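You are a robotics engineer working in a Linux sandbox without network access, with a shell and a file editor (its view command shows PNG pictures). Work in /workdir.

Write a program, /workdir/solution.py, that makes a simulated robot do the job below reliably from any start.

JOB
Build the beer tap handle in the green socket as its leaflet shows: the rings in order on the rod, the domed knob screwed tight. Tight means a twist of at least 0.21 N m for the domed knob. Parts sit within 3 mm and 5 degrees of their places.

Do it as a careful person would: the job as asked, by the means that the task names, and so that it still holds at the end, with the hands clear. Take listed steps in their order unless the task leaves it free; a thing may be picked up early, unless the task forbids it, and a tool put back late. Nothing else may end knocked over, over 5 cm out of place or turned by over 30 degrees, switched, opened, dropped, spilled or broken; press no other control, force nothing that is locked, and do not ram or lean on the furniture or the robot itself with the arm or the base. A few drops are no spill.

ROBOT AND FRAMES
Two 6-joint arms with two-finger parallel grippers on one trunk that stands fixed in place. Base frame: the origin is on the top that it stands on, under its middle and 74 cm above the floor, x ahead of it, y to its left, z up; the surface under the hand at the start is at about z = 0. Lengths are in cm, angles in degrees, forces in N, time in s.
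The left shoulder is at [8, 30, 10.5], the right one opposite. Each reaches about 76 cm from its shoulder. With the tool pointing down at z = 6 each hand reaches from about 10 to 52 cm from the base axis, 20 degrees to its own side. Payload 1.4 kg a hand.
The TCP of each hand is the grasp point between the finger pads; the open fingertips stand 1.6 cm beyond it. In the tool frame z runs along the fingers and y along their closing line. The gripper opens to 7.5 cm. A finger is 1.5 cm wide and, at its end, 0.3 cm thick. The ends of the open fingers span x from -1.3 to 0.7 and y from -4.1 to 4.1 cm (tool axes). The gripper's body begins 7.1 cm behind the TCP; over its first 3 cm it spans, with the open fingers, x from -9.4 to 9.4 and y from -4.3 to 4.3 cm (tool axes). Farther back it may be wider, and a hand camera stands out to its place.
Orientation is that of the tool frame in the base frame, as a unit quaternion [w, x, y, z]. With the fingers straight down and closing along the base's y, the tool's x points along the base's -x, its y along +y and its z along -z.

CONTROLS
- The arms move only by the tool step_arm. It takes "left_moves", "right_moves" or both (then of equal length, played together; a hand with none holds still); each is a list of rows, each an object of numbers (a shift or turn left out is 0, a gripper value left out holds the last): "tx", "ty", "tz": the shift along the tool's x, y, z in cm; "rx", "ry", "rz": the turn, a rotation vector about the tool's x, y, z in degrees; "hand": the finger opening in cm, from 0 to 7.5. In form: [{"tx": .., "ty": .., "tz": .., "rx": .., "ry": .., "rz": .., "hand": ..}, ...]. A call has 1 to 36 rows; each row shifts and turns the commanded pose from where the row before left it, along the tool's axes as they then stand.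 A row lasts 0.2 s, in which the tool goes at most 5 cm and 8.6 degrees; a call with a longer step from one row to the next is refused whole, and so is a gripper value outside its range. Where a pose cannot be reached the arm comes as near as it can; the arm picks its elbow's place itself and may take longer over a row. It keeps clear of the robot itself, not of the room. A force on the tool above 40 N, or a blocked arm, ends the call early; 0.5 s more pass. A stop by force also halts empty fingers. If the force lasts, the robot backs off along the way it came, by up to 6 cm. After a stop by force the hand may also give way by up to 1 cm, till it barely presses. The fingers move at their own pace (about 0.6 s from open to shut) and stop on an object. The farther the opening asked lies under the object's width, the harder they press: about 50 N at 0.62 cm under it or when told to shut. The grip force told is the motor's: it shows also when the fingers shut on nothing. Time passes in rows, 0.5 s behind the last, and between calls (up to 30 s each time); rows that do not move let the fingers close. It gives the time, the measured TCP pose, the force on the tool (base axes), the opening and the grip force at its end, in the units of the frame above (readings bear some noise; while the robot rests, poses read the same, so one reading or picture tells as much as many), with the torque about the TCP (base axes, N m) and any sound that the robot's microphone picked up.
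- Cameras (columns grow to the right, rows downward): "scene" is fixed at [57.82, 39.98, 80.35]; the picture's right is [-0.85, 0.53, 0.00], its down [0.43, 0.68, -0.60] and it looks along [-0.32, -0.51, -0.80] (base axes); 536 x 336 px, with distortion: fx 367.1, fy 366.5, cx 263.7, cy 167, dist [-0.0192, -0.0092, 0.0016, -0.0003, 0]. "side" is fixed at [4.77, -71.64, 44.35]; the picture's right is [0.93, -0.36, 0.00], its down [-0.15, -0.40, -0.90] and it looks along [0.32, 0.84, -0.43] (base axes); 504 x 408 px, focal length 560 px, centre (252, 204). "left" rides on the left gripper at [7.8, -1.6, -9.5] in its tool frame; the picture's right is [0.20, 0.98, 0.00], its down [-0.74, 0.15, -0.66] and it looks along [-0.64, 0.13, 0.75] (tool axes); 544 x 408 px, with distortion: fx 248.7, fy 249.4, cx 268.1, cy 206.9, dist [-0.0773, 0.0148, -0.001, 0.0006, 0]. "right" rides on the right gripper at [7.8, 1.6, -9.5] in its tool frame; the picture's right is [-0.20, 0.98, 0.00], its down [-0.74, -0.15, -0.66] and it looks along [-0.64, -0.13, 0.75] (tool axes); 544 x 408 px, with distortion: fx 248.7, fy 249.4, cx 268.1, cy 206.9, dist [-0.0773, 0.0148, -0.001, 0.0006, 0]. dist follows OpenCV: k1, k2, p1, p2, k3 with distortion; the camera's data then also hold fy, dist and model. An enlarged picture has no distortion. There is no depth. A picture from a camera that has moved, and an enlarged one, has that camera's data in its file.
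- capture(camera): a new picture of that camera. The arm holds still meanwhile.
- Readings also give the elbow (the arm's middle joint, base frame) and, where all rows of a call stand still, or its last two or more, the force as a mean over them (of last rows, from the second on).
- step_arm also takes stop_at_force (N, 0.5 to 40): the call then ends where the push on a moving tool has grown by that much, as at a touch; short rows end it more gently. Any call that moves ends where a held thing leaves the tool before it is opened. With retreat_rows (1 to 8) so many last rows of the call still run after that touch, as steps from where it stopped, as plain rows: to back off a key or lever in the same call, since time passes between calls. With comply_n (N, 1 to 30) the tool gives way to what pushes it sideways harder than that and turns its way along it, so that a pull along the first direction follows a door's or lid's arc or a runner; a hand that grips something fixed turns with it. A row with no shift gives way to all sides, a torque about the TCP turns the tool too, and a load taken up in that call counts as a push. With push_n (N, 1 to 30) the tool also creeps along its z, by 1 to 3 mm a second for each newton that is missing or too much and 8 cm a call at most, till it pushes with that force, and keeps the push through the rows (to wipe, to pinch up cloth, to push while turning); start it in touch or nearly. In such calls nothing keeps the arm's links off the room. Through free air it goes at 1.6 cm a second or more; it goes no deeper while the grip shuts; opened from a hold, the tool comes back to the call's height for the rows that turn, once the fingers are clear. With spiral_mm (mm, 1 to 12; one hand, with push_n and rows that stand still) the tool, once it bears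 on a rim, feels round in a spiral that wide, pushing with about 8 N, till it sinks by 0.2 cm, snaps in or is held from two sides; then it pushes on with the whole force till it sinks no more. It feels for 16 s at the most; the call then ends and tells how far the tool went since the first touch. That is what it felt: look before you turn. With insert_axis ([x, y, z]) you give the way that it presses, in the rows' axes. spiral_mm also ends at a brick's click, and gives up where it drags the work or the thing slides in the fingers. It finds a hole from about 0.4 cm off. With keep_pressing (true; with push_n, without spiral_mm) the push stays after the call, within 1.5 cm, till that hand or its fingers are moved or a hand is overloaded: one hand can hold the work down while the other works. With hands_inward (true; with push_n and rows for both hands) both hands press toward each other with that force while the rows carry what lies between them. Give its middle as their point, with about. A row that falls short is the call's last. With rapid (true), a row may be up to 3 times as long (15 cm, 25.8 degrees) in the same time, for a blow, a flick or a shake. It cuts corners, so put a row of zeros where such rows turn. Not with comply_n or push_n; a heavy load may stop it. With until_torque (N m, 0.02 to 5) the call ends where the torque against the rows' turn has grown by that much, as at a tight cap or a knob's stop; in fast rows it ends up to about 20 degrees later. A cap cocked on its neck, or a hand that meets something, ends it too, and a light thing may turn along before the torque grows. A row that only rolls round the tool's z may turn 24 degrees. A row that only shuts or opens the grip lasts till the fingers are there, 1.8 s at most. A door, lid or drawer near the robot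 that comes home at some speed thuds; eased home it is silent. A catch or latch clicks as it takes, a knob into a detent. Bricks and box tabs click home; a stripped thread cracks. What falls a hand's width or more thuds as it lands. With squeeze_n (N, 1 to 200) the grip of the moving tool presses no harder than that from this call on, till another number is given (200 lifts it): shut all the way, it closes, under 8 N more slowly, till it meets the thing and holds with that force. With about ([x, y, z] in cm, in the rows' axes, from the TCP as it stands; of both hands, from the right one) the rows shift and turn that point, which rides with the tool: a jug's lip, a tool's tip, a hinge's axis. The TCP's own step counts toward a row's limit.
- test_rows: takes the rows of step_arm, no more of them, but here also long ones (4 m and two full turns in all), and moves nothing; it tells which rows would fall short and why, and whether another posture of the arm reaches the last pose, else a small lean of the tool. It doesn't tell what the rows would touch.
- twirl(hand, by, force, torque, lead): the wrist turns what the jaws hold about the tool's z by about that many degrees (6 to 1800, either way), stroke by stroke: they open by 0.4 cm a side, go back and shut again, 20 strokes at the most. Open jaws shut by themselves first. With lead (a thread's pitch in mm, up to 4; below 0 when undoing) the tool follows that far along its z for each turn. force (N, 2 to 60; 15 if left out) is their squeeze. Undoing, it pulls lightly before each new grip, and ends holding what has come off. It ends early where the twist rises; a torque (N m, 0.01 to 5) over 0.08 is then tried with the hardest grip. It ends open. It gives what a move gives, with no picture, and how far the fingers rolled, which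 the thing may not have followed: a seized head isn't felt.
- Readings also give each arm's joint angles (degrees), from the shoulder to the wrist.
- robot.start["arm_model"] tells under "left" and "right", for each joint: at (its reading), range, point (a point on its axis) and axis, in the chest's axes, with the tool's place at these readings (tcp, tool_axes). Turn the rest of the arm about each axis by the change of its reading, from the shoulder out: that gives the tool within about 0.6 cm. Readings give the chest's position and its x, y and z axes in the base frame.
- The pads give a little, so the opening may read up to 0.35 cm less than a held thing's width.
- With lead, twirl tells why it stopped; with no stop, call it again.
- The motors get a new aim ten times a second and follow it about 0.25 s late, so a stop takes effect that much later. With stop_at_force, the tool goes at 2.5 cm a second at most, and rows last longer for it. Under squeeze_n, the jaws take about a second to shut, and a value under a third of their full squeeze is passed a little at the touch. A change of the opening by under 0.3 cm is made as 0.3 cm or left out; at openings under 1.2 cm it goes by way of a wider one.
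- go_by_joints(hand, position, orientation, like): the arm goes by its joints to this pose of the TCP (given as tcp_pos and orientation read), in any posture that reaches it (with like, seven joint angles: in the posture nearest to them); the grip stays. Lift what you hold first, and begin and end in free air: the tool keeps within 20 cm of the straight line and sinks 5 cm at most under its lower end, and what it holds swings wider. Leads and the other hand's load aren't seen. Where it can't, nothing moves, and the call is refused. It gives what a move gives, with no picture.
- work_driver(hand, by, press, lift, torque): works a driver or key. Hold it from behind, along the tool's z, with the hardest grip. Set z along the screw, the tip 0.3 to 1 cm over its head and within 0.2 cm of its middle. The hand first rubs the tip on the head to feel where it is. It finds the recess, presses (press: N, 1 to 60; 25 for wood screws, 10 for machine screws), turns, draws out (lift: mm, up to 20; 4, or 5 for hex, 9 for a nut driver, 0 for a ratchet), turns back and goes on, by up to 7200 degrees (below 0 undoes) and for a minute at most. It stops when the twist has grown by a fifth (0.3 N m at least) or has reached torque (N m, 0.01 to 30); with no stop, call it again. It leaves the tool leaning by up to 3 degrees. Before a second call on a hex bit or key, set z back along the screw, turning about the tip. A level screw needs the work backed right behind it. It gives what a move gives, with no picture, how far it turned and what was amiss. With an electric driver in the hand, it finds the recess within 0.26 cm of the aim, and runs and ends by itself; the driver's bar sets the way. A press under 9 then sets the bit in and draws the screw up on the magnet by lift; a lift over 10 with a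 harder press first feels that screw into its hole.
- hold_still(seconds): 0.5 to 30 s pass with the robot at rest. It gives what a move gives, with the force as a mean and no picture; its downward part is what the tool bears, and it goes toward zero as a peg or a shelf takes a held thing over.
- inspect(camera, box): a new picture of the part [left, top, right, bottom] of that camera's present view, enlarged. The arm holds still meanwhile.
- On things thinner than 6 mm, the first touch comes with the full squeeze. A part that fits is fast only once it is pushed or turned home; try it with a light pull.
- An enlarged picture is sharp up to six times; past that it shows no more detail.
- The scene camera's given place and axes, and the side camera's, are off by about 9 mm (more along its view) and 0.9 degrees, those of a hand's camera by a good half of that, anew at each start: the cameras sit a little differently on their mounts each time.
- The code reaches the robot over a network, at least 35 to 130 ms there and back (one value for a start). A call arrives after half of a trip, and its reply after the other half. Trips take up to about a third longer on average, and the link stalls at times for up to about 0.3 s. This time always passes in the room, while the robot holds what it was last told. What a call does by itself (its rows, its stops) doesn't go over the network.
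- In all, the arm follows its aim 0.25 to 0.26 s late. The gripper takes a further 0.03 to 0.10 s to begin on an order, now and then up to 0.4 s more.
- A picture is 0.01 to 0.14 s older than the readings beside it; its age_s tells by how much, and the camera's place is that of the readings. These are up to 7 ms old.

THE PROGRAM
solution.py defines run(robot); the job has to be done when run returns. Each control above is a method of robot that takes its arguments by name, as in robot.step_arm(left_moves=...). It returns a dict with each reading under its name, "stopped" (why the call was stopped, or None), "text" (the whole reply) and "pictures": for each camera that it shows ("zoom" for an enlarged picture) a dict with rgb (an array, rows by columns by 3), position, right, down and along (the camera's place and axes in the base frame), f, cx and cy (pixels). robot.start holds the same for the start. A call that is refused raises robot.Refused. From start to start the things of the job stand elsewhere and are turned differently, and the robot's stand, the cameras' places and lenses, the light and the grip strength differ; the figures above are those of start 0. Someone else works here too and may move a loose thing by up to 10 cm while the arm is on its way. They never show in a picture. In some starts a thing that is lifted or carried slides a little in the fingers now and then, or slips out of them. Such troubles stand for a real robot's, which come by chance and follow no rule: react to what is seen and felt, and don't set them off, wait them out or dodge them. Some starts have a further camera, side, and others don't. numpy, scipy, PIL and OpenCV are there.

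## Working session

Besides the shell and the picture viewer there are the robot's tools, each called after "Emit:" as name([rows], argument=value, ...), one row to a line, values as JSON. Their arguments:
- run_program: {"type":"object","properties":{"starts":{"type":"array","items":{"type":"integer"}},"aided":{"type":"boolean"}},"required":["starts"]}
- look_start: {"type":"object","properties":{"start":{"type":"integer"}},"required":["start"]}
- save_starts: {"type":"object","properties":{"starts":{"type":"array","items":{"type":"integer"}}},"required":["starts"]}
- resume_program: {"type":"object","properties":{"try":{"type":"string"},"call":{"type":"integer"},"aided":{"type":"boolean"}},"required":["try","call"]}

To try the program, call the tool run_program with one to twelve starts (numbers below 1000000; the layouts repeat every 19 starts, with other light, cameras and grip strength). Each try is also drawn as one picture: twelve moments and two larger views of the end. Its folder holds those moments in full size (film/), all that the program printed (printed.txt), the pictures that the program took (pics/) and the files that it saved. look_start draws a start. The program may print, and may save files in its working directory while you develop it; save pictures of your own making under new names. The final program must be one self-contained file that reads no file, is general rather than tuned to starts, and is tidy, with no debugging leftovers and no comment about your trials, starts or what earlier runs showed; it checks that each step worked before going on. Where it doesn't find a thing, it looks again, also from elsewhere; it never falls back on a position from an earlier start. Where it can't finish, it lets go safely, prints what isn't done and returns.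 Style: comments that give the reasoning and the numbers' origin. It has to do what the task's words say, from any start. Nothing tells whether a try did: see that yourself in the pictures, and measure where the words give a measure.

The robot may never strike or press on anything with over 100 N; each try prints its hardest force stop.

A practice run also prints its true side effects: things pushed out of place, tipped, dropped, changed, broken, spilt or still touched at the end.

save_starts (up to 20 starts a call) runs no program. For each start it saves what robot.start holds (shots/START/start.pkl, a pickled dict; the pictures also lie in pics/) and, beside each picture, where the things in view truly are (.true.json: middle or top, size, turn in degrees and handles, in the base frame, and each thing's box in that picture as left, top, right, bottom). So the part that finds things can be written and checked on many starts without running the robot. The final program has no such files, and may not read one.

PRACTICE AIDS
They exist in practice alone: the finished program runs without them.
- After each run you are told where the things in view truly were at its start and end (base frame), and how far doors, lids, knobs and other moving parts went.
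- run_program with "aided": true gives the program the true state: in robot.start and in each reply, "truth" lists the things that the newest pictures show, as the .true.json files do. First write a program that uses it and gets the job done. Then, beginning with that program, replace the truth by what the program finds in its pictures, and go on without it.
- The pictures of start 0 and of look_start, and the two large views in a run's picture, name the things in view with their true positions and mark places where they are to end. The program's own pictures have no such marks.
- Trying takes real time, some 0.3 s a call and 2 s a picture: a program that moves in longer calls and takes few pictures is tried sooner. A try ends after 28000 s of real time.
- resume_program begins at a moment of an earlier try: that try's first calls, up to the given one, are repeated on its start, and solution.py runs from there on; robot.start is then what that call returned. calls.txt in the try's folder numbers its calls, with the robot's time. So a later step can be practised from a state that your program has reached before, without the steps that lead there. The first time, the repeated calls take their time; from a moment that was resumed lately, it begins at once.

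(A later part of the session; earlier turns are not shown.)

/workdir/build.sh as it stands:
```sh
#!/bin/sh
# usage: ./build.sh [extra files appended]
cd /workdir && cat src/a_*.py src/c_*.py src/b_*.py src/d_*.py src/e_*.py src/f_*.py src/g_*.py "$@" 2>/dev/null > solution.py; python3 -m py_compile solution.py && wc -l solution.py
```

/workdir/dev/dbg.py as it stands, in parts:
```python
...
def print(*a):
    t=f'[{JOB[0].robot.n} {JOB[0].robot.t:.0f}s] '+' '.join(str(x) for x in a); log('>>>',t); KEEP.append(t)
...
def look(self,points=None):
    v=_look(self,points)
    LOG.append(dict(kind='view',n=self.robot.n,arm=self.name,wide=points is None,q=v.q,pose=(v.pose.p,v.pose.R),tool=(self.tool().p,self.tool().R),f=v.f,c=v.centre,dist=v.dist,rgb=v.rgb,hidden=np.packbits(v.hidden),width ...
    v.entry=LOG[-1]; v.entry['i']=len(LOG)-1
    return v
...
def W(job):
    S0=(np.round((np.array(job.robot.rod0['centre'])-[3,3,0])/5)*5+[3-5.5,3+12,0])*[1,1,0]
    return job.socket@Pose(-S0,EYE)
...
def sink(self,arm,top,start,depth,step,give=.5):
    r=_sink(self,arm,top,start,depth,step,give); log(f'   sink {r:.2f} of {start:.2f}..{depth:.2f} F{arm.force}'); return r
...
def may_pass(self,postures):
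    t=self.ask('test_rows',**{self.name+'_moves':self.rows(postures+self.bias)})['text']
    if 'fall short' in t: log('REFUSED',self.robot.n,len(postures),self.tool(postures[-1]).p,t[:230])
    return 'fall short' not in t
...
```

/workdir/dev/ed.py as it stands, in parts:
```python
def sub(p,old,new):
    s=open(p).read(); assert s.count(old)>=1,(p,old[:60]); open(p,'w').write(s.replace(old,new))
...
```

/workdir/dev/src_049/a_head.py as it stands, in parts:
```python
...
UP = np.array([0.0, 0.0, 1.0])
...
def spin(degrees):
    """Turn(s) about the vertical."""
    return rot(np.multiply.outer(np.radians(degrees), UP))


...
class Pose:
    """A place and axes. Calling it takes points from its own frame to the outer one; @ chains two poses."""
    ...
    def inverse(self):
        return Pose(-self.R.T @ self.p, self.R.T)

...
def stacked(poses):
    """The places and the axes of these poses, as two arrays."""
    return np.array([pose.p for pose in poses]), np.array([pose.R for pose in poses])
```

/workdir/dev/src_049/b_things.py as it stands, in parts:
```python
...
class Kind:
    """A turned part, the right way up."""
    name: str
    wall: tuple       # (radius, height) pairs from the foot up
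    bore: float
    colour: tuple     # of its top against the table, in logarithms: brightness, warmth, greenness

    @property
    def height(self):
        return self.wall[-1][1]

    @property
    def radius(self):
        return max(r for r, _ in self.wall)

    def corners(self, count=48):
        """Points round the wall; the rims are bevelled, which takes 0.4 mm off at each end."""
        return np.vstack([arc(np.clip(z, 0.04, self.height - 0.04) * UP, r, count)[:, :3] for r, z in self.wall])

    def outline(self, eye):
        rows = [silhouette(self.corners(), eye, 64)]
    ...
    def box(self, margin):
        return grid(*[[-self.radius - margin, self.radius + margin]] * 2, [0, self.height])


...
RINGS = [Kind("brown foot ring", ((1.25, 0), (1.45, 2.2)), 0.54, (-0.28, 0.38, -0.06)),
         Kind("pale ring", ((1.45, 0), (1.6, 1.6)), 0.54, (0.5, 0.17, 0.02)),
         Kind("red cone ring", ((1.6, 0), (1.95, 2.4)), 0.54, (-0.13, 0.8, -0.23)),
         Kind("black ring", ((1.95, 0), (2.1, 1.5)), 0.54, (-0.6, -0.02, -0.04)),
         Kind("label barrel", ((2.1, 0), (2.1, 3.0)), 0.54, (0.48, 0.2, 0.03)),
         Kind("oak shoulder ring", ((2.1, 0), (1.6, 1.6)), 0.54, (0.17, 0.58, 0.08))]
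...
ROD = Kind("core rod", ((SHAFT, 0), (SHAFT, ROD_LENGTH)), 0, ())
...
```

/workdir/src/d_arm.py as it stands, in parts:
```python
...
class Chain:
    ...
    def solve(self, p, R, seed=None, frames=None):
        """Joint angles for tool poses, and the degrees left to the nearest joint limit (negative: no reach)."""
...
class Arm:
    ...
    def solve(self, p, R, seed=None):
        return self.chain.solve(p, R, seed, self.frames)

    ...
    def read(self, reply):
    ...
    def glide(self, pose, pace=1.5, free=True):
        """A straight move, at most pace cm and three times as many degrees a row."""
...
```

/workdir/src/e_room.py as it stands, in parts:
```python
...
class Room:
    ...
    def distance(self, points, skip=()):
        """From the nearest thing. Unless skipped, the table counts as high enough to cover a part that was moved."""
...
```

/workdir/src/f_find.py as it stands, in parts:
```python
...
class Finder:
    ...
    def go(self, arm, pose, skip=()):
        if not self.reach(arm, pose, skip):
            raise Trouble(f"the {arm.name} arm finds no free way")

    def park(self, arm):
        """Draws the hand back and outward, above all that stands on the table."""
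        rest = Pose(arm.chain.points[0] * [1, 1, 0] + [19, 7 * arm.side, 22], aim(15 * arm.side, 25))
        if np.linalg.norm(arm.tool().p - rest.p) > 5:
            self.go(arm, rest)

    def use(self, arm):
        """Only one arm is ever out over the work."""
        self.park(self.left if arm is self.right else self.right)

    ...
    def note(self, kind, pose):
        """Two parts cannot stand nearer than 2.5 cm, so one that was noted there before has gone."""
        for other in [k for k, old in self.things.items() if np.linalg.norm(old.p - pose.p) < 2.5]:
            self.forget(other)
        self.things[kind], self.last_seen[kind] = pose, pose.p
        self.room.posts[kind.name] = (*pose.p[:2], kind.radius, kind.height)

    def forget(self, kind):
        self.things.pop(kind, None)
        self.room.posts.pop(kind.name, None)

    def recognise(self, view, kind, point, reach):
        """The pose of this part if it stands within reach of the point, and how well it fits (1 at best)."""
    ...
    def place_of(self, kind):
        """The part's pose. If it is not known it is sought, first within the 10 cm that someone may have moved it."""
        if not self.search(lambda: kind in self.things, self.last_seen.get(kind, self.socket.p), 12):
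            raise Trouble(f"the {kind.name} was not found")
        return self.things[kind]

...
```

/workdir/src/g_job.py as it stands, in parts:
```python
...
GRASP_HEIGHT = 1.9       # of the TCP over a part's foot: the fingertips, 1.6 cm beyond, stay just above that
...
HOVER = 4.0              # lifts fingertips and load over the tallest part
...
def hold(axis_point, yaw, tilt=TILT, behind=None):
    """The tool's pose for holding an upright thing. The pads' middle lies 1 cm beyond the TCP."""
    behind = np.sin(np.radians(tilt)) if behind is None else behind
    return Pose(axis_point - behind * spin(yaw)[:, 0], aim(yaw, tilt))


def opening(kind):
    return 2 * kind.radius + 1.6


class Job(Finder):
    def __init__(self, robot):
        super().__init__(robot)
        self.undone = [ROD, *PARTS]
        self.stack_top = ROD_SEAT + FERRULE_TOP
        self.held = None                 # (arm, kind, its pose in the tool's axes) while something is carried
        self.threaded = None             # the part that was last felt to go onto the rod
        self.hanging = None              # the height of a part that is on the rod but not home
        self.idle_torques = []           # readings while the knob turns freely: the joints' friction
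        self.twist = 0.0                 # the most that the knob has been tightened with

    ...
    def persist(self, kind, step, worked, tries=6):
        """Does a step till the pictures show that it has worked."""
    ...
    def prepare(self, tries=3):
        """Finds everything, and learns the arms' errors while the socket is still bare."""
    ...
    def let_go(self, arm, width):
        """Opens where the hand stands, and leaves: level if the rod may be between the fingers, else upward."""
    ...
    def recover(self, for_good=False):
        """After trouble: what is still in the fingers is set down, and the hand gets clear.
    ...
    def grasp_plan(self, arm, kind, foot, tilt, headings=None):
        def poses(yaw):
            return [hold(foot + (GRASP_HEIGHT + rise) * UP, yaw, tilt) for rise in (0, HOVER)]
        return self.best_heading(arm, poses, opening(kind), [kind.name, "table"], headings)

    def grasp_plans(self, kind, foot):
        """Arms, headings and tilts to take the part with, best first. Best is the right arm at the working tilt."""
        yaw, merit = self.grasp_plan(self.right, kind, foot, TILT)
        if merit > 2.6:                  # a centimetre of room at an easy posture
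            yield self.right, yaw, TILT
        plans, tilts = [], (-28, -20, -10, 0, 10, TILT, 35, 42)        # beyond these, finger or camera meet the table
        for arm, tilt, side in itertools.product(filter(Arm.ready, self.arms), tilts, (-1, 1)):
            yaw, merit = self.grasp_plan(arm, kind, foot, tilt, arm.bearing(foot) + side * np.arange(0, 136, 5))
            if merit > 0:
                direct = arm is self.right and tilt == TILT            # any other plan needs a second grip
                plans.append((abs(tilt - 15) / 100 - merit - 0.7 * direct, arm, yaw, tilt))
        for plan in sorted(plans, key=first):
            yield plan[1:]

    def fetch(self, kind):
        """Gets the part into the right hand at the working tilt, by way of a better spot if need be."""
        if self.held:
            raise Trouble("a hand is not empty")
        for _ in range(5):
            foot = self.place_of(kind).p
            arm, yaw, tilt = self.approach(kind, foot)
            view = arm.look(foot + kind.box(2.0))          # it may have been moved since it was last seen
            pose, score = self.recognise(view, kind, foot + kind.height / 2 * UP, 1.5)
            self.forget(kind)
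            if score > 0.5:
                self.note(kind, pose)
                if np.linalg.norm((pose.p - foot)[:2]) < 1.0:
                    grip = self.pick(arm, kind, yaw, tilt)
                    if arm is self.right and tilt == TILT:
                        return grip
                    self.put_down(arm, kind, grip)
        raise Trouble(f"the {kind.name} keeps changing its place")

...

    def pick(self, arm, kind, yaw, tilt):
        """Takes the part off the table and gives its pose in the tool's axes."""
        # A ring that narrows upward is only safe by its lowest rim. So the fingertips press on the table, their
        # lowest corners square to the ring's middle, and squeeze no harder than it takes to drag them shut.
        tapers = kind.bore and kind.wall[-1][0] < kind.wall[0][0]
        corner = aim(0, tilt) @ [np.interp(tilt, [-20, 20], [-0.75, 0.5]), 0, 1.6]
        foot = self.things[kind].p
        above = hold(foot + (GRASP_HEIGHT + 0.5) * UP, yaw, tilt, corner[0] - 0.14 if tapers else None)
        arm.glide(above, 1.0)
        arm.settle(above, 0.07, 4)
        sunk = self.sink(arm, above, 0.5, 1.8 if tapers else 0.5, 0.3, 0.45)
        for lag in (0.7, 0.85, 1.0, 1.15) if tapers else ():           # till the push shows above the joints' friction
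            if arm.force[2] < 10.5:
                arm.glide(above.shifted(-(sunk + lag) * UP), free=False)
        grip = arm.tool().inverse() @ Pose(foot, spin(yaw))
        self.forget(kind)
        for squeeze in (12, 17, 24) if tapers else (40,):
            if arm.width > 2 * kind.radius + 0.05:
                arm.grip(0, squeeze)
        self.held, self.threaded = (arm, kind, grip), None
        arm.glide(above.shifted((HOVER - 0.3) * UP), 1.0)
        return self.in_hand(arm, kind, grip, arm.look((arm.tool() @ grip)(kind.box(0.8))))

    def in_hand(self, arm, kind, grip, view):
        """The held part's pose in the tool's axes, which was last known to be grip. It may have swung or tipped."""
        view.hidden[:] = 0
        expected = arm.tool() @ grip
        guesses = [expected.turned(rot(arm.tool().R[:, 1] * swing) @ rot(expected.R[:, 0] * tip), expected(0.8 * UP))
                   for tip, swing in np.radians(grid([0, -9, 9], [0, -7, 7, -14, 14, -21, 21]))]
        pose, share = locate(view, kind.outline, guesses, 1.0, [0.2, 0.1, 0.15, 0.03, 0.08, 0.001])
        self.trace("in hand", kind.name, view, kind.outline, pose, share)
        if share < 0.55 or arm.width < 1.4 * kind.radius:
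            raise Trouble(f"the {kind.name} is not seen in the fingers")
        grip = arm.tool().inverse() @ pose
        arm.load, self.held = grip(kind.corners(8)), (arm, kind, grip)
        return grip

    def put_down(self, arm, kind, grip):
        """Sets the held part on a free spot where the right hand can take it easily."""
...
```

```bash
cd /workdir; grep -h "REFUSED" runs/056_*/trace.txt | cut -c1-220; grep -n "oak\|-- " runs/056_start112/trace.txt | tail -30 | cut -c1-170; grep -h "knob h" runs/056_start112/trace.txt | tail -12
```

```text
14:[58 41s] -- chart
15:[58 41s] -- search   15
21:[66 v25 r] recognise oak s 0.74 lean 0.0 yaw -0 odd 0.8 at [-10.62   3.95   0.02] err [-0.1   0.02  0.02] t0
27:[69 v28 r] recognise oak s 0.58 lean 0.0 yaw 0 odd 3.2 at [ -4.06 -10.55   0.16] err [  6.45 -14.48   0.16] t0
36:[82 64s] -- rod_in_holder 4
37:[82 64s] -- study_rod   0 4
39:[90 74s] -- search   25
40:[90 74s] -- chart
41:[90 74s] -- calibrate right  5
47:[105 90s] -- take_rod
49:[116 104s] -- raise_rod
55:[142 128s] -- search   12
57:[146 135s] -- pick right brown foot ring 97 25
65:[177 164s] -- search   12
67:[181 169s] -- pick right pale ring 88 25
75:[218 203s] -- search   12
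77:[222 209s] -- pick right red cone ring 76 25
85:[258 242s] -- search   12
87:[262 248s] -- pick right black ring -20 25
95:[297 281s] -- search   12
97:[301 287s] -- pick right label barrel 70 25
106:[337 324s] -- search   12
107:[341 v68 r] recognise oak s 0.81 lean 0.0 yaw 0 odd 0.2 at [-10.48   3.81   0.  ] err [ 0.04 -0.12  0.  ] t0
108:[341 328s] -- pick right oak shoulder ring 77 25
110:[353 v69 r] in hand oak s 0.81 lean 0.1 yaw 77 at [-10.32   3.72   4.48] err [ 0.1  -0.11 -0.02] t1
111:[356 v70 r] in hand oak s 0.81 lean 0.4 yaw 53 at [-0.14  0.01 19.65] err [-0.04  0.11  0.05] t1
112:[356 v70 r] tip oak s 1.00 lean 0.0 yaw 53 at [ 0.01  0.09 17.4 ]
115:[376 v71 r] sits oak s 0.74 lean 0.3 yaw -0 at [ 0.02 -0.04 14.71] err [ 0.02 -0.04  0.01] t0
116:[376 360s] -- search   12
118:[380 365s] -- pick right domed knob 63 25
[566] knob h 16.30 T -0.01 F [-0.4 -3.1 -0.6] w 3.08
[567] knob h 16.30 T -0.06 F [-2.5 -3.4  0.6] w 3.08
[568] knob h 16.30 T 0.00 F [-1.6 -3.2  0. ] w 3.08
[575] knob h 16.30 T 0.05 F [3.1 0.9 3.2] w 3.04
[576] knob h 16.30 T 0.03 F [1.6 0.2 6.3] w 3.04
[577] knob h 16.30 T 0.05 F [1.9 0.9 4. ] w 3.04
[578] knob h 16.30 T 0.06 F [ 0.2 -1.   2.6] w 3.04
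[579] knob h 16.30 T 0.15 F [ 2.5 -0.1  6.7] w 3.04
[580] knob h 16.30 T 0.13 F [ 2.1 -2.2  4. ] w 3.04
[581] knob h 16.30 T 0.22 F [2.4 1.  5.2] w 3.04
[582] knob h 16.30 T 0.24 F [ 2.5 -0.9  4.2] w 3.04
[583] knob h 16.30 T 0.37 F [ 3.4 -0.7  7.3] w 3.04
```

```bash
cd /workdir; cat > dev/exp21.py <<'EOF'

# put a part at hard spots, and fetch it from there
SPOTS=[(9.1,-.3),(8.3,1.5),(8,-3),(10.3,0.5),(7,-7),(12.5,-23),(15,-38)]
def build(self):
    self.prepare(); self.persist(ROD,self.set_rod,self.rod_stands)
    self.room.posts['stack']=(*self.socket.p[:2],2.1,14.7)
    kind=RINGS[-1]; w=W(self)
    for xy in SPOTS:
        try:
            spot=w([*xy,0])*[1,1,0]
            self.place_of(kind); here=self.things[kind]; self.forget(kind)
            if self.room.distance(spot[None]+UP,['table'])[0]<2.5: print('occupied',xy); self.note(kind,here); continue
            plans=list(self.grasp_plans(kind,spot)); self.note(kind,here)
            for arm,yaw,tilt in plans:
                hover,low=(hold(spot+(GRASP_HEIGHT+r)*UP,yaw,tilt) for r in (HOVER,0))
                y0,m=self.grasp_plan(arm,kind,here.p,tilt)
                q,_=arm.solve(*stacked([hover,low]))
                if m>1.5 and arm.may_pass(np.vstack([np.linspace(arm.q,q[0],8)[-1:],q[1:]])): break
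            else: print('no plan to stage',xy); continue
            self.use(arm); arm.grip(opening(kind)); self.go(arm,hold(here.p+(GRASP_HEIGHT+HOVER)*UP,y0,tilt))
            pose,score=self.recognise(arm.look(here.p+kind.box(2.0)),kind,here.p+.8*UP,1.5); self.note(kind,pose)
            grip=self.pick(arm,kind,y0,tilt)
            hover,low=(Pose(spot+z*UP,spin(yaw))@grip.inverse() for z in (HOVER,.6))
            self.go(arm,hover); arm.glide(low,1.0); self.sink(arm,low,.3,1.8,.3,.45); self.let_go(arm,opening(kind))
            self.last_seen[kind]=spot+[3,-4,0]; self.park(arm)
            print('staged',xy,arm.name,round(yaw),tilt)
        except Trouble as t:
            print('staging trouble',xy,t); self.recover(); continue
        for n in range(3):
            try:
                self.place_of(kind); t=TRUTH[kind.name]; print('   truly',t['centre'],t['tilt'])
                grip=self.fetch(kind); print('   FETCHED'); self.put_down(self.right,kind,grip); break
            except Trouble as t:
                print('   trouble',t); self.recover()
Job.build=build
EOF
./build.sh dev/dbg.py dev/exp21.py
```

```text
2029 solution.py
```

Emit:
run_program(starts=[112,118], aided=true)

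```text
start 112: the program ran to its end; ended at 839 s after 741 calls; force stops 0; side effects: none; picture: runs/057_start112/film.png
truly, at the start (base frame, cm): core rod middle [28.0, -22.0, 8.6], turned -70.0 degrees; brown foot ring middle [18.6, -27.3, 1.1], turned 32.0 degrees; pale ring middle [18.8, -20.6, 0.8], turned 148.0 degrees; red cone ring middle [15.6, 8.6, 1.2], turned -76.0 degrees; black ring middle [27.9, -32.0, 0.8], turned -74.0 degrees; label barrel middle [17.8, 1.0, 1.5], turned -15.0 degrees; oak shoulder ring middle [11.9, -6.3, 0.8], turned -94.0 degrees; domed knob middle [25.8, 7.9, 1.6], turned 9.0 degrees; wide green sleeve middle [26.5, 24.0, 3.8], turned 90.0 degrees; red sleeve middle [19.5, 33.0, 3.8], turned 90.0 degrees; black thumb nut middle [22.5, 46.0, 12.5], turned -90.0 degrees; clamp washer middle [22.5, 46.0, 10.7], turned 90.0 degrees; worn sleeve middle [22.5, 46.0, 6.2], turned 90.0 degrees; leaflet middle [46.9, 46.0, 13.3], turned -90.0 degrees; leaflet middle [47.4, -13.5, 13.3], turned -90.0 degrees; pale slat middle [6.9, -45.6, 2.3], turned 0.0 degrees
truly, at the end (base frame, cm): core rod middle [22.5, -10.0, 9.2], turned -90.0 degrees; brown foot ring middle [18.6, -27.3, 1.1], turned 32.0 degrees; pale ring middle [18.8, -20.6, 0.8], turned 148.0 degrees; red cone ring middle [15.6, 8.6, 1.2], turned -76.0 degrees; black ring middle [27.9, -32.0, 0.8], turned -74.0 degrees; label barrel middle [17.8, 1.0, 1.5], turned -15.0 degrees; oak shoulder ring middle [10.7, -8.3, 0.8], turned 68.0 degrees; domed knob middle [25.8, 7.9, 1.6], turned 9.0 degrees; black thumb nut middle [22.5, 46.0, 12.5], turned -90.0 degrees; clamp washer middle [22.5, 46.0, 10.7], turned 90.0 degrees; red sleeve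 middle [19.5, 33.0, 3.8], turned 90.0 degrees; wide green sleeve middle [26.5, 24.0, 3.8], turned 90.0 degrees; handle peg middle [24.0, -58.3, 3.2], turned -90.0 degrees; pale slat middle [6.9, -45.6, 2.3], turned 0.0 degrees; pale slat middle [6.9, -49.8, 2.3], turned 0.0 degrees; leaflet middle [46.9, 46.0, 13.3], turned -90.0 degrees
[151 137s] staging trouble (9.1, -0.3) the right arm stopped short: out of reach
[177 169s] staging trouble (8.3, 1.5) the oak shoulder ring is not seen in the fingers
[221 218s] staged (8, -3) left -170 42
[227 226s]    truly [8.3, -3.6, 0.8] 0
[265 273s]    trouble the left arm stopped short: stopped in row 5 (left hand): the held thing left the tool; the commanded pose is now the measured one
[280 298s]    truly [1.9, -8.4, 0.8] 0
[299 320s]    trouble the right arm stopped short: stopped in row 12 (right hand): the held thing left the tool; the commanded pose is now the measured one
[318 334s]    truly [6.2, -7.5, 0.8] 0
[334 354s]    trouble the right arm stopped short: stopped in row 4 (right hand): the held thing left the tool; the commanded pose is now the measured one
[373 406s] staged (10.3, 0.5) right 167 35
[380 412s]    truly [10.3, 0.3, 0.8] 0
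[399 441s]    trouble the left arm stopped short: stopped in row 4 (left hand): the held thing left the tool; the commanded pose is now the measured one
[416 464s]    truly [9.7, 0.4, 0.8] 0
[433 497s]    trouble the left arm stopped short: stopped in row 5 (left hand): the held thing left the tool; the commanded pose is now the measured one
[449 519s]    truly [10.7, 1.6, 0.8] 0
[464 537s]    FETCHED
[506 587s] staged (7, -7) right 122 42
[512 591s]    truly [7.2, -6.4, 0.8] 0
[527 609s]    trouble the right arm stopped short: stopped in row 4 (right hand): the held thing left the tool; the commanded pose is now the measured one
[539 622s]    truly [6.8, -5.8, 0.8] 0
[562 649s]    trouble the right arm stopped short: stopped in row 1 (right hand): the held thing left the tool; the commanded pose is now the measured one
[577 658s]    truly [10.2, -3.3, 0.8] 0
[627 726s]    FETCHED
[667 768s] staged (12.5, -23) right 0 -10
[675 772s]    truly [12.8, -23.0, 0.8] 0
[717 824s]    FETCHED
[739 832s] no plan to stage (15, -38)
[739 832s] The tap handle is built. cpu 56

start 118: the program ran to its end; ended at 755 s after 698 calls; force stops 0; side effects: none; picture: runs/057_start118/film.png
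truly, at the start (base frame, cm): core rod middle [33.0, -22.0, 8.6], turned -70.0 degrees; brown foot ring middle [17.2, -3.1, 1.1], turned 104.0 degrees; pale ring middle [19.0, -9.9, 0.8], turned -135.0 degrees; red cone ring middle [22.3, 4.7, 1.2], turned 149.0 degrees; black ring middle [32.7, 3.7, 0.8], turned -31.0 degrees; label barrel middle [36.1, -14.0, 1.5], turned 113.0 degrees; oak shoulder ring middle [27.2, -28.9, 0.8], turned -64.0 degrees; domed knob middle [19.0, 14.4, 1.6], turned -26.0 degrees; wide green sleeve middle [31.5, 24.0, 3.8], turned 90.0 degrees; red sleeve middle [24.5, 33.0, 3.8], turned 90.0 degrees; black thumb nut middle [27.5, 46.0, 12.5], turned -90.0 degrees; clamp washer middle [27.5, 46.0, 10.7], turned 90.0 degrees; leaflet middle [51.9, 46.0, 13.3], turned -90.0 degrees; worn sleeve middle [27.5, 46.0, 6.2], turned 90.0 degrees; leaflet middle [52.1, -11.0, 13.3], turned -89.0 degrees; pale slat middle [11.9, -45.6, 2.3], turned 0.0 degrees
truly, at the end (base frame, cm): core rod middle [27.5, -10.0, 9.2], turned -30.0 degrees; brown foot ring middle [17.2, -3.1, 1.1], turned 104.0 degrees; pale ring middle [19.0, -9.9, 0.8], turned -135.0 degrees; red cone ring middle [22.3, 4.7, 1.2], turned 149.0 degrees; black ring middle [32.7, 3.7, 0.8], turned -31.0 degrees; label barrel middle [36.1, -14.0, 1.5], turned 113.0 degrees; oak shoulder ring middle [30.1, -33.8, 0.8], turned 121.0 degrees; domed knob middle [19.0, 14.4, 1.6], turned -26.0 degrees; black thumb nut middle [27.5, 46.0, 12.5], turned -90.0 degrees; clamp washer middle [27.5, 46.0, 10.7], turned 90.0 degrees; worn sleeve middle [27.5, 46.0, 6.2], turned 90.0 degrees; red sleeve middle [24.5, 33.0, 3.8], turned 90.0 degrees; wide green sleeve middle [31.5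, 24.0, 3.8], turned 90.0 degrees; pale slat middle [11.9, -45.6, 2.3], turned 0.0 degrees; pale slat middle [11.9, -49.8, 2.3], turned 0.0 degrees; handle peg middle [29.0, -58.3, 3.2], turned -90.0 degrees
[167 180s] staged (9.1, -0.3) right 178 42
[172 186s]    truly [9.0, -0.3, 0.8] 0
[188 210s]    trouble the right arm stopped short: stopped in row 4 (right hand): the held thing left the tool; the commanded pose is now the measured one
[201 220s]    truly [8.2, -0.7, 0.8] 0
[248 272s]    FETCHED
[293 325s] staged (8.3, 1.5) right 170 42
[301 328s]    truly [8.2, 1.5, 0.8] 0
[352 392s]    FETCHED
[390 427s] staging trouble (8, -3) the right arm stopped short: out of reach
[393 430s] While getting clear: the right arm stopped short: out of reach.
[437 484s] staged (10.3, 0.5) right 61 -20
[444 487s]    truly [10.3, 0.6, 0.8] 0
[472 515s]    FETCHED
[501 543s] staging trouble (7, -7) the right arm stopped short: stopped in row 3 (right hand): the held thing left the tool; the commanded pose is now the measured one
[541 590s] staged (12.5, -23) right 7 -10
[550 594s]    truly [12.6, -23.1, 0.8] 0
[592 637s]    FETCHED
[635 683s] staged (15, -38) right 25 -28
[643 687s]    truly [15.0, -38.1, 0.8] 0
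[685 742s]    FETCHED
[696 752s] The tap handle is built. cpu 39
```

```bash
cd /workdir; for r in 112 118; do grep -h "\-\- pick\|STOP\|in hand\|sink\|>>>\|REFUSED" runs/057_start$r/trace.txt | cut -c1-130 | grep -v "truly" | sed -n '3,200p'; done | awk '{ $1=$1; print }' | sed 's/oak shoulder ring//; s/the commanded pose.*//' | head -150
```

```text
[150 136s] -- pick right  63 35
>>> [151 137s] staging trouble (9.1, -0.3) the right arm stopped short: out of reach
[163 155s] -- pick left  -91 42
sink 0.79 of 0.50..1.80 F[0.5 4. 8.8]
[177 v50 l] in hand oak s 0.54 lean 5.2 yaw -91 at [-10.69 4.48 4.38] err [-0.2 -0.27 0.08] t3
>>> [177 169s] staging trouble (8.3, 1.5) the  is not seen in the fingers
sink 0.26 of 0.30..1.80 F[-0.7 1.8 4. ]
REFUSED 193 2 [ 8.89 -1.13 1.9 ] right hand would fall short: row 1, 2 (row 1: the arm would meet the robot's body; short by 18.7
REFUSED 194 2 [ 8.62 -0.57 1.9 ] left hand would fall short: row 1, 2 (row 1: the arm would meet the robot's body; short by 3.6 c
[199 186s] -- pick left  -98 42
sink 0.83 of 0.50..1.80 F[-0.9 4.3 6.2]
[209 v53 l] in hand oak s 0.81 lean 1.0 yaw -98 at [-11.35 2.74 4.57] err [-0.2 0.4 0.17] t2
sink 0.42 of 0.30..1.80 F[ 1.5 -1.4 6.3]
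>>> [221 218s] staged (8, -3) left -170 42
REFUSED 241 26 [ 3.44 -6.02 1.97] right hand would fall short: row 26 (row 26: the arm would meet the robot's body; short by 2.1
REFUSED 242 26 [ 3.44 -6.02 1.97] right hand would fall short: row 26 (row 26: the arm would meet the robot's body; short by 2.1
REFUSED 243 27 [ 3.44 -6.02 1.97] right hand would fall short: row 27 (row 27: the arm would meet the robot's body; short by 2.3
REFUSED 245 24 [ 3.34 -5.97 1.97] right hand would fall short: row 24 (row 24: the arm would meet the robot's body; short by 1.0
REFUSED 246 24 [ 3.34 -5.97 1.97] right hand would fall short: row 24 (row 24: the arm would meet the robot's body; short by 1.0
REFUSED 247 24 [ 3.34 -5.97 1.97] right hand would fall short: row 24 (row 24: the arm would meet the robot's body; short by 1.0
[253 260s] -- pick left  -25 -10
sink 0.77 of 0.50..1.80 F[ 0.5 -0.8 2.8]
STOP 265 stopped in row 5 (left hand): the held thing left the tool; 
>>> [265 273s] trouble the left arm stopped short: stopped in row 5 (left hand): the held thing left the tool; the commanded po
REFUSED 282 21 [ 2.67 -6.53 1.97] right hand would fall short: row 21 (row 21: the arm would meet the robot's body; short by 2.4
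REFUSED 283 18 [ 2.67 -6.53 1.97] right hand would fall short: row 18 (row 18: the arm would meet the robot's body; short by 2.5
REFUSED 284 20 [ 2.67 -6.53 1.97] right hand would fall short: row 20 (row 20: the arm would meet the robot's body; short by 2.6
[288 307s] -- pick right  89 42
sink 1.04 of 0.50..1.80 F[-1.3 -8.4 14.8]
[297 v70 r] in hand oak s 0.85 lean 0.9 yaw 89 at [-20.46 0.98 4.27] err [ 0.02 -0.04 0.07] t2
STOP 299 stopped in row 12 (right hand): the held thing left the tool; 
>>> [299 320s] trouble the right arm stopped short: stopped in row 12 (right hand): the held thing left the tool; the commanded
[322 340s] -- pick right  124 42
sink 0.78 of 0.50..1.80 F[ 1.1 -3.5 8.2]
STOP 334 stopped in row 4 (right hand): the held thing left the tool; 
>>> [334 354s] trouble the right arm stopped short: stopped in row 4 (right hand): the held thing left the tool; the commanded
REFUSED 346 2 [10.83 2.83 1.9 ] left hand would fall short: row 1, 2 (row 1: the arm would meet the other arm; short by 3.9 cm a
[351 373s] -- pick right  136 35
sink 0.75 of 0.50..1.80 F[ 0.3 -2.1 9.1]
[363 v86 r] in hand oak s 0.83 lean 1.1 yaw 136 at [-16.18 4.01 4.59] err [ 0.03 -0.04 -0.01] t1
sink 0.09 of 0.30..1.80 F[ 0.4 -1. 5.3]
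>>> [373 406s] staged (10.3, 0.5) right 167 35
[386 426s] -- pick left  -145 42
sink 0.85 of 0.50..1.80 F[2.3 1.9 9.3]
STOP 399 stopped in row 4 (left hand): the held thing left the tool; 
>>> [399 441s] trouble the left arm stopped short: stopped in row 4 (left hand): the held thing left the tool; the commanded po
[423 485s] -- pick left  -146 42
sink 0.80 of 0.50..1.80 F[1. 2.4 7.6]
STOP 433 stopped in row 5 (left hand): the held thing left the tool; 
>>> [433 497s] trouble the left arm stopped short: stopped in row 5 (left hand): the held thing left the tool; the commanded po
[453 526s] -- pick right  97 25
sink 0.74 of 0.50..1.80 F[-0.7 -0.3 8. ]
[464 v107 r] in hand oak s 0.78 lean 0.4 yaw 97 at [-11.38 11.49 4.52] err [ 0.18 -0.05 0.02] t1
>>> [464 537s] FETCHED
sink 0.65 of 0.30..1.80 F[0.7 1.2 5.1]
[480 552s] -- pick right  54 42
sink 0.97 of 0.50..1.80 F[-0.4 -0.1 6.4]
[495 v110 r] in hand oak s 0.84 lean 0.1 yaw 53 at [-5.71 29.66 4.16] err [ 0.28 -0.07 0.06] t1
sink 0.51 of 0.30..1.80 F[-0.4 -1.8 5.1]
>>> [506 587s] staged (7, -7) right 122 42
[516 597s] -- pick right  132 42
sink 0.83 of 0.50..1.80 F[ 0.9 -3.9 8.6]
STOP 527 stopped in row 4 (right hand): the held thing left the tool; 
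>>> [527 609s] trouble the right arm stopped short: stopped in row 4 (right hand): the held thing left the tool; the commanded
[543 630s] -- pick right  133 42
sink 0.82 of 0.50..1.80 F[ 3.7 -1.2 8. ]
[556 v121 r] in hand oak s 0.74 lean 0.9 yaw 133 at [-15.55 4.52 4.91] err [ 0.23 -0.61 0.21] t1
STOP 562 stopped in row 1 (right hand): the held thing left the tool; 
>>> [562 649s] trouble the right arm stopped short: stopped in row 1 (right hand): the held thing left the tool; the commanded
[583 670s] -- pick left  19 0
sink 0.81 of 0.50..1.80 F[1.3 0. 6.6]
[598 v131 l] in hand oak s 0.80 lean 1.3 yaw 19 at [-12.32 7.36 4.53] err [-0.27 0.39 0.03] t1
sink 0.53 of 0.30..1.80 F[ 0.4 -3.7 4.6]
[614 714s] -- pick right  60 25
sink 0.73 of 0.50..1.80 F[-1.1 -3.6 9.3]
[627 v134 r] in hand oak s 0.83 lean 0.2 yaw 60 at [-11.56 3.27 4.49] err [-0.02 -0.07 0.09] t0
>>> [627 726s] FETCHED
sink 0.59 of 0.30..1.80 F[-0.4 -2.9 8.1]
[642 739s] -- pick right  44 -10
sink 0.90 of 0.50..1.80 F[0.6 2.7 8.6]
[656 v137 r] in hand oak s 0.79 lean 2.2 yaw 44 at [-11.69 3.72 4.59] err [-0.06 -0.15 0.09] t3
sink 0.58 of 0.30..1.80 F[1.3 1.5 8.3]
>>> [667 768s] staged (12.5, -23) right 0 -10
[679 783s] -- pick right  -1 -10
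sink 0.86 of 0.50..1.80 F[ 1.2 0.3 12.1]
[691 v145 r] in hand oak s 0.81 lean 2.7 yaw -1 at [-10.3 -12.74 4.81] err [-0.3 0.04 0.11] t1
sink 0.57 of 0.30..1.80 F[0.8 0.9 6.8]
[705 811s] -- pick right  59 25
sink 0.80 of 0.50..1.80 F[-0.8 -3.4 10.1]
[717 v148 r] in hand oak s 0.83 lean 0.3 yaw 59 at [-11.65 2. 4.55] err [ 0.01 -0.05 0.05] t0
>>> [717 824s] FETCHED
sink 0.59 of 0.30..1.80 F[-1.5 -2.6 10.3]
REFUSED 728 2 [ 14.89 -35.69 1.9 ] right hand would fall short: row 1, 2 (row 1: the arm would meet the robot's body; short by 1
REFUSED 729 2 [ 15.04 -35.63 1.9 ] right hand would fall short: row 1, 2 (row 1: the arm would meet the robot's body; short by 1
REFUSED 730 2 [ 14.73 -35.76 1.9 ] right hand would fall short: row 1, 2 (row 1: the arm would meet the robot's body; short by 1
REFUSED 731 2 [ 14.69 -35.59 1.9 ] right hand would fall short: row 1, 2 (row 1: the arm would meet the robot's body; short by 1
REFUSED 732 2 [ 14.56 -35.79 1.9 ] right hand would fall short: row 1, 2 (row 1: the arm would meet the robot's body; short by 1
REFUSED 733 2 [ 14.41 -36.04 1.9 ] right hand would fall short: row 1, 2 (row 1: the arm would meet the robot's body; short by 2
REFUSED 734 2 [ 15.16 -35.58 1.9 ] right hand would fall short: row 1, 2 (row 1: the arm would meet the robot's body; short by 1
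REFUSED 735 2 [ 14.99 -35.43 1.9 ] right hand would fall short: row 1, 2 (row 1: the arm would meet the robot's body; short by 2
REFUSED 736 2 [ 14.62 -35.89 1.9 ] right hand would fall short: row 1, 2 (row 1: the arm would meet the robot's body; short by 2
REFUSED 737 2 [ 14.73 -35.76 1.9 ] right hand would fall short: row 1, 2 (row 1: the arm would meet the robot's body; short by 2
REFUSED 738 2 [ 14.3 -36.14 1.9 ] right hand would fall short: row 1, 2 (row 1: the arm would meet the robot's body; short by 2
REFUSED 739 2 [ 15. -35.25 1.9 ] right hand would fall short: row 1, 2 (row 1: the arm would meet the robot's body; short by 1
>>> [739 832s] no plan to stage (15, -38)
>>> [739 832s] The tap handle is built.
sink 0.96 of 0.50..1.80 F[-7.8 -0.2 13.9]
[153 v46 r] in hand oak s 0.86 lean 0.9 yaw -38 at [ -0.08 -18.74 4.63] err [-0.03 0.06 -0.07] t1
sink 0.81 of 0.30..1.80 F[ 0.3 -1.7 6.3]
>>> [167 180s] staged (9.1, -0.3) right 178 42
[177 198s] -- pick right  178 42
sink 0.88 of 0.50..1.80 F[3.1 1.5 8.2]
STOP 188 stopped in row 4 (right hand): the held thing left the tool; 
>>> [188 210s] trouble the right arm stopped short: stopped in row 4 (right hand): the held thing left the tool; the commanded
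[205 227s] -- pick right  164 42
sink 0.95 of 0.50..1.80 F[ 2.9 -0.4 7.9]
[218 v57 r] in hand oak s 0.71 lean 0.4 yaw 165 at [-19.36 9.05 4.49] err [ 0.21 -0.21 -0.11] t1
sink 0.70 of 0.30..1.80 F[-1.1 -1.5 3.7]
[233 257s] -- pick right  80 25
sink 0.77 of 0.50..1.80 F[-0.2 0.3 5.7]
[248 v60 r] in hand oak s 0.82 lean 0.6 yaw 80 at [-15.24 16.92 4.3 ] err [ 0.09 0.04 -0.2 ] t1
>>> [248 272s] FETCHED
sink 0.81 of 0.30..1.80 F[-0.3 -1.9 5.8]
REFUSED 260 2 [9.44 1.42 1.9 ] left hand would fall short: row 1, 2 (row 1: the arm would meet the other arm; short by 9.5 cm and
[265 285s] -- pick right  103 42
sink 0.89 of 0.50..1.80 F[-0.2 -2.7 8.8]
[280 v63 r] in hand oak s 0.88 lean 0.7 yaw 104 at [-16.77 17.85 4.3 ] err [ 0.15 -0.02 -0.1 ] t2
sink 0.84 of 0.30..1.80 F[ 2.6 -0.6 6.4]
>>> [293 325s] staged (8.3, 1.5) right 170 42
[307 341s] -- pick left  -150 42
sink 0.86 of 0.50..1.80 F[0.6 3.6 8.7]
[320 v71 l] in hand oak s 0.89 lean 0.8 yaw -150 at [-19.73 11.89 4.52] err [-0.04 0.23 -0.08] t1
sink 0.75 of 0.30..1.80 F[1.1 1. 4.7]
[337 378s] -- pick right  80 25
sink 0.79 of 0.50..1.80 F[-0.7 -1.5 5.7]
[352 v74 r] in hand oak s 0.77 lean 0.4 yaw 80 at [-15.08 15.46 4.29] err [ 0.03 0.07 -0.11] t1
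>>> [352 392s] FETCHED
sink 0.81 of 0.30..1.80 F[-0.9 -1.4 5.9]
[368 405s] -- pick right  100 42
sink 0.93 of 0.50..1.80 F[ 0.3 -5.7 12.6]
[380 v77 r] in hand oak s 0.86 lean 0.6 yaw 100 at [-15.16 16.03 4.53] err [ 0.16 0.04 -0.07] t1
sink 0.78 of 0.30..1.80 F[ 1.5 -2.7 6.5]
>>> [390 427s] staging trouble (8, -3) the right arm stopped short: out of reach
>>> [393 430s] While getting clear: the right arm stopped short: out of reach.
REFUSED 404 2 [10.88 0.09 1.9 ] left hand would fall short: row 1, 2 (row 1: the arm would meet the other arm; short by 19.2 cm
REFUSED 405 2 [10.97 -0.05 1.9 ] left hand would fall short: row 1, 2 (row 1: the arm would meet the other arm; short by 21.2 cm
[411 447s] -- pick right  -36 -20
sink 0.81 of 0.50..1.80 F[ 0.4 -1.9 6.8]
[424 v85 r] in hand oak s 0.84 lean 0.4 yaw -36 at [-19.51 7.35 4.22] err [ 0.05 0.1 -0.08] t2
sink 0.76 of 0.30..1.80 F[1.8 5.1 4.8]grep: warning: stray \ before -
grep: warning: stray \ before -
```

```bash
cd /workdir; cat > /tmp/e7.py <<'EOF'
exec(open('/workdir/dev/ed.py').read())
sub(B,'''    def corners(self, count=48):''','''    @property
    def tapers(self):
        """Whether it narrows upward right from its foot."""
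        return self.wall[1][0] < self.wall[0][0]

    def corners(self, count=48):''')
sub(G,'''        tapers = kind.bore and kind.wall[-1][0] < kind.wall[0][0]
''','')
s=open(G).read()
import re
i=s.index('    def pick(');j=s.index('    def in_hand(')
s=s[:i]+s[i:j].replace('if tapers','if kind.tapers')+s[j:]
open(G,'w').write(s)
sub(G,'''        for lag in (0.7, 0.85, 1.0, 1.15) if kind.tapers else ():           # till the push shows above the joints' friction''',
'''        for lag in (0.7, 0.85, 1.0, 1.15) if kind.tapers else ():      # till the push shows above the joints' friction''')
sub(G,'''        self.threaded = None             # the part''','''        self.misses = []                 # (arm, tilt) of the picks that have gone wrong since the last good one
        self.threaded = None             # the part''')
sub(G,'''        if merit > 2.6:                  # a centimetre of room at an easy posture
''','''        if merit > 2.6 and len(self.misses) < 2:           # a centimetre of room at an easy posture
''')
sub(G,'''                plans.append((abs(tilt - 15) / 100 - merit - 0.7 * direct, arm, yaw, tilt))
''','''                # At the steepest tilt only a sharp corner of each finger gets down to a tapered ring's lowest rim.
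                doubt = 0.8 * self.misses.count((arm, tilt)) + 1.5 * (kind.tapers and tilt == tilts[-1])
                plans.append((doubt + abs(tilt - 15) / 100 - merit - 0.7 * direct, arm, yaw, tilt))
''')
sub(G,'''                    grip = self.pick(arm, kind, yaw, tilt)
''','''                    self.misses.append((arm, tilt))
                    grip = self.pick(arm, kind, yaw, tilt)
                    self.misses.clear()
''')
EOF
python3 /tmp/e7.py; python3 final.py; sed -n '/def grasp_plans/,/def in_hand/p' src/g_job.py
sed -i 's/SPOTS=.*/SPOTS=[(9.1,-.3),(10.3,0.5),(8.5,-3),(7,-7),(8.6,2)]/' dev/exp21.py
sed -i "s/for n in range(3):/for n in range(5):/; s/if m>1.5 and arm.may_pass(np.vstack(\[np.linspace(arm.q,q\[0\],8)\[-1:\],q\[1:\]\])): break/if m>1.5 and (self.use(arm) or arm.may_pass(np.vstack([np.linspace(arm.q,q[0],8)[1:],q[1:]]))): break/" dev/exp21.py; ./build.sh dev/dbg.py dev/exp21.py
```

```text
1909 lines
    def grasp_plans(self, kind, foot):
        """Arms, headings and tilts to take the part with, best first. Best is the right arm at the working tilt."""
        yaw, merit = self.grasp_plan(self.right, kind, foot, TILT)
        if merit > 2.6 and len(self.misses) < 2:           # a centimetre of room at an easy posture
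            yield self.right, yaw, TILT
        plans, tilts = [], (-28, -20, -10, 0, 10, TILT, 35, 42)        # beyond these, finger or camera meet the table
        for arm, tilt, side in itertools.product(filter(Arm.ready, self.arms), tilts, (-1, 1)):
            yaw, merit = self.grasp_plan(arm, kind, foot, tilt, arm.bearing(foot) + side * np.arange(0, 136, 5))
            if merit > 0:
                direct = arm is self.right and tilt == TILT            # any other plan needs a second grip
                # At the steepest tilt only a sharp corner of each finger gets down to a tapered ring's lowest rim.
                doubt = 0.8 * self.misses.count((arm, tilt)) + 1.5 * (kind.tapers and tilt == tilts[-1])
                plans.append((doubt + abs(tilt - 15) / 100 - merit - 0.7 * direct, arm, yaw, tilt))
        for plan in sorted(plans, key=first):
            yield plan[1:]

    def fetch(self, kind):
        """Gets the part into the right hand at the working tilt, by way of a better spot if need be."""
        if self.held:
            raise Trouble("a hand is not empty")
        for _ in range(5):
            foot = self.place_of(kind).p
            arm, yaw, tilt = self.approach(kind, foot)
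            view = arm.look(foot + kind.box(2.0))          # it may have been moved since it was last seen
            pose, score = self.recognise(view, kind, foot + kind.height / 2 * UP, 1.5)
            self.forget(kind)
            if score > 0.5:
                self.note(kind, pose)
                if np.linalg.norm((pose.p - foot)[:2]) < 1.0:
                    self.misses.append((arm, tilt))
                    grip = self.pick(arm, kind, yaw, tilt)
                    self.misses.clear()
                    if arm is self.right and tilt == TILT:
                        return grip
                    self.put_down(arm, kind, grip)
        raise Trouble(f"the {kind.name} keeps changing its place")

    def approach(self, kind, foot):
        """Hovers over the part by the best plan that has a free way, and gives that plan."""
        for arm, yaw, tilt in self.grasp_plans(kind, foot):
            hover, grasp = (hold(foot + (GRASP_HEIGHT + rise) * UP, yaw, tilt) for rise in (HOVER, 0))
            self.use(arm)
            arm.grip(opening(kind))
            if self.reach(arm, hover, onward=[grasp]):
                return arm, yaw, tilt
        self.forget(kind)
        raise Trouble(f"no free grasp on the {kind.name}")

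    def pick(self, arm, kind, yaw, tilt):
        """Takes the part off the table and gives its pose in the tool's axes."""
        # A ring that narrows upward is only safe by its lowest rim. So the fingertips press on the table, their
        # lowest corners square to the ring's middle, and squeeze no harder than it takes to drag them shut.
        corner = aim(0, tilt) @ [np.interp(tilt, [-20, 20], [-0.75, 0.5]), 0, 1.6]
        foot = self.things[kind].p
        above = hold(foot + (GRASP_HEIGHT + 0.5) * UP, yaw, tilt, corner[0] - 0.14 if kind.tapers else None)
        arm.glide(above, 1.0)
        arm.settle(above, 0.07, 4)
        sunk = self.sink(arm, above, 0.5, 1.8 if kind.tapers else 0.5, 0.3, 0.45)
        for lag in (0.7, 0.85, 1.0, 1.15) if kind.tapers else ():      # till the push shows above the joints' friction
            if arm.force[2] < 10.5:
                arm.glide(above.shifted(-(sunk + lag) * UP), free=False)
        grip = arm.tool().inverse() @ Pose(foot, spin(yaw))
        self.forget(kind)
        for squeeze in (12, 17, 24) if kind.tapers else (40,):
            if arm.width > 2 * kind.radius + 0.05:
                arm.grip(0, squeeze)
        self.held, self.threaded = (arm, kind, grip), None
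        arm.glide(above.shifted((HOVER - 0.3) * UP), 1.0)
        return self.in_hand(arm, kind, grip, arm.look((arm.tool() @ grip)(kind.box(0.8))))

    def in_hand(self, arm, kind, grip, view):
2038 solution.py
```

Emit:
run_program(starts=[112,118], aided=true)

```text
start 112: the program ran to its end; ended at 302 s after 275 calls; force stops 0; side effects: none; picture: runs/058_start112/film.png
truly, at the start (base frame, cm): core rod middle [28.0, -22.0, 8.6], turned -70.0 degrees; brown foot ring middle [18.6, -27.3, 1.1], turned 32.0 degrees; pale ring middle [18.8, -20.6, 0.8], turned 148.0 degrees; red cone ring middle [15.6, 8.6, 1.2], turned -76.0 degrees; black ring middle [27.9, -32.0, 0.8], turned -74.0 degrees; label barrel middle [17.8, 1.0, 1.5], turned -15.0 degrees; oak shoulder ring middle [11.9, -6.3, 0.8], turned -94.0 degrees; domed knob middle [25.8, 7.9, 1.6], turned 9.0 degrees; wide green sleeve middle [26.5, 24.0, 3.8], turned 90.0 degrees; red sleeve middle [19.5, 33.0, 3.8], turned 90.0 degrees; black thumb nut middle [22.5, 46.0, 12.5], turned -90.0 degrees; clamp washer middle [22.5, 46.0, 10.7], turned 90.0 degrees; worn sleeve middle [22.5, 46.0, 6.2], turned 90.0 degrees; leaflet middle [46.9, 46.0, 13.3], turned -90.0 degrees; leaflet middle [47.4, -13.5, 13.3], turned -90.0 degrees; pale slat middle [6.9, -45.6, 2.3], turned 0.0 degrees
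truly, at the end (base frame, cm): core rod middle [22.5, -10.0, 9.2], turned -90.0 degrees; brown foot ring middle [18.6, -27.3, 1.1], turned 32.0 degrees; pale ring middle [18.8, -20.6, 0.8], turned 148.0 degrees; red cone ring middle [15.6, 8.6, 1.2], turned -76.0 degrees; black ring middle [27.9, -32.0, 0.8], turned -74.0 degrees; label barrel middle [18.2, 0.0, 1.5], turned -16.0 degrees; oak shoulder ring middle [8.5, -11.2, 0.8], turned -157.0 degrees; domed knob middle [25.8, 7.9, 1.6], turned 9.0 degrees; black thumb nut middle [22.5, 46.0, 12.5], turned -90.0 degrees; clamp washer middle [22.5, 46.0, 10.7], turned 90.0 degrees; red sleeve middle [19.5, 33.0, 3.8], turned 90.0 degrees; wide green sleeve middle [26.5, 24.0, 3.8], turned 90.0 degrees; handle peg middle [24.0, -58.3, 3.2], turned -90.0 degrees; pale slat middle [6.9, -45.6, 2.3], turned 0.0 degrees; pale slat middle [6.9, -49.8, 2.3], turned 0.0 degrees; leaflet middle [46.9, 46.0, 13.3], turned -90.0 degrees
[161 150s] staging trouble (9.1, -0.3) the right arm stopped short: out of reach
[190 188s] staging trouble (10.3, 0.5) the left arm stopped short: stopped in row 19 (left hand): the held thing left the tool; the commanded pose is now the measured one
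[212 216s] staging trouble (8.5, -3) the left arm stopped short: out of reach
[239 255s] staging trouble (7, -7) the right arm stopped short: stopped in row 4 (right hand): the held thing left the tool; the commanded pose is now the measured one
[267 291s] staging trouble (8.6, 2) the oak shoulder ring is not seen in the fingers
[273 297s] The tap handle is built. cpu 23

start 118: the program ran to its end; ended at 620 s after 566 calls; force stops 0; side effects: none; picture: runs/058_start118/film.png
truly, at the start (base frame, cm): core rod middle [33.0, -22.0, 8.6], turned -70.0 degrees; brown foot ring middle [17.2, -3.1, 1.1], turned 104.0 degrees; pale ring middle [19.0, -9.9, 0.8], turned -135.0 degrees; red cone ring middle [22.3, 4.7, 1.2], turned 149.0 degrees; black ring middle [32.7, 3.7, 0.8], turned -31.0 degrees; label barrel middle [36.1, -14.0, 1.5], turned 113.0 degrees; oak shoulder ring middle [27.2, -28.9, 0.8], turned -64.0 degrees; domed knob middle [19.0, 14.4, 1.6], turned -26.0 degrees; wide green sleeve middle [31.5, 24.0, 3.8], turned 90.0 degrees; red sleeve middle [24.5, 33.0, 3.8], turned 90.0 degrees; black thumb nut middle [27.5, 46.0, 12.5], turned -90.0 degrees; clamp washer middle [27.5, 46.0, 10.7], turned 90.0 degrees; leaflet middle [51.9, 46.0, 13.3], turned -90.0 degrees; worn sleeve middle [27.5, 46.0, 6.2], turned 90.0 degrees; leaflet middle [52.1, -11.0, 13.3], turned -89.0 degrees; pale slat middle [11.9, -45.6, 2.3], turned 0.0 degrees
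truly, at the end (base frame, cm): core rod middle [27.5, -10.0, 9.2], turned -30.0 degrees; brown foot ring middle [17.2, -3.1, 1.1], turned 104.0 degrees; pale ring middle [19.0, -9.9, 0.8], turned -135.0 degrees; red cone ring middle [22.3, 4.7, 1.2], turned 149.0 degrees; black ring middle [32.7, 3.7, 0.8], turned -31.0 degrees; label barrel middle [36.1, -14.0, 1.5], turned 113.0 degrees; oak shoulder ring middle [8.4, 10.3, 0.8], turned 150.0 degrees; domed knob middle [19.0, 14.4, 1.6], turned -26.0 degrees; black thumb nut middle [27.5, 46.0, 12.5], turned -90.0 degrees; clamp washer middle [27.5, 46.0, 10.7], turned 90.0 degrees; worn sleeve middle [27.5, 46.0, 6.2], turned 90.0 degrees; red sleeve middle [24.5, 33.0, 3.8], turned 90.0 degrees; wide green sleeve middle [31.5, 24.0, 3.8], turned 90.0 degrees; pale slat middle [11.9, -45.6, 2.3], turned 0.0 degrees; pale slat middle [11.9, -49.8, 2.3], turned 0.0 degrees; handle peg middle [29.0, -58.3, 3.2], turned -90.0 degrees
[163 158s] staged (9.1, -0.3) right 163 35
[172 162s]    truly [8.9, -0.4, 0.8] 0
[219 218s]    FETCHED
[263 272s] staged (10.3, 0.5) right 61 0
[270 278s]    truly [10.2, 0.4, 0.8] 0
[295 301s]    FETCHED
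[325 328s] staging trouble (8.5, -3) the right arm stopped short: stopped in row 5 (right hand): the held thing left the tool; the commanded pose is now the measured one
[326 329s] While getting clear: the right arm stopped short: stopped in row 1 (right hand): the held thing left the tool; the commanded pose is now the measured one.
[364 374s] staged (7, -7) right 136 35
[370 377s]    truly [6.8, -7.0, 0.8] 0
[382 396s]    trouble the right arm stopped short: stopped in row 4 (right hand): the held thing left the tool; the commanded pose is now the measured one
[396 408s]    truly [6.4, -6.6, 0.8] 0
[449 478s]    FETCHED
[493 528s] staged (8.6, 2) right -21 -20
[500 531s]    truly [8.4, 2.1, 0.8] 0
[553 601s]    FETCHED
[564 611s] The tap handle is built. cpu 31
```

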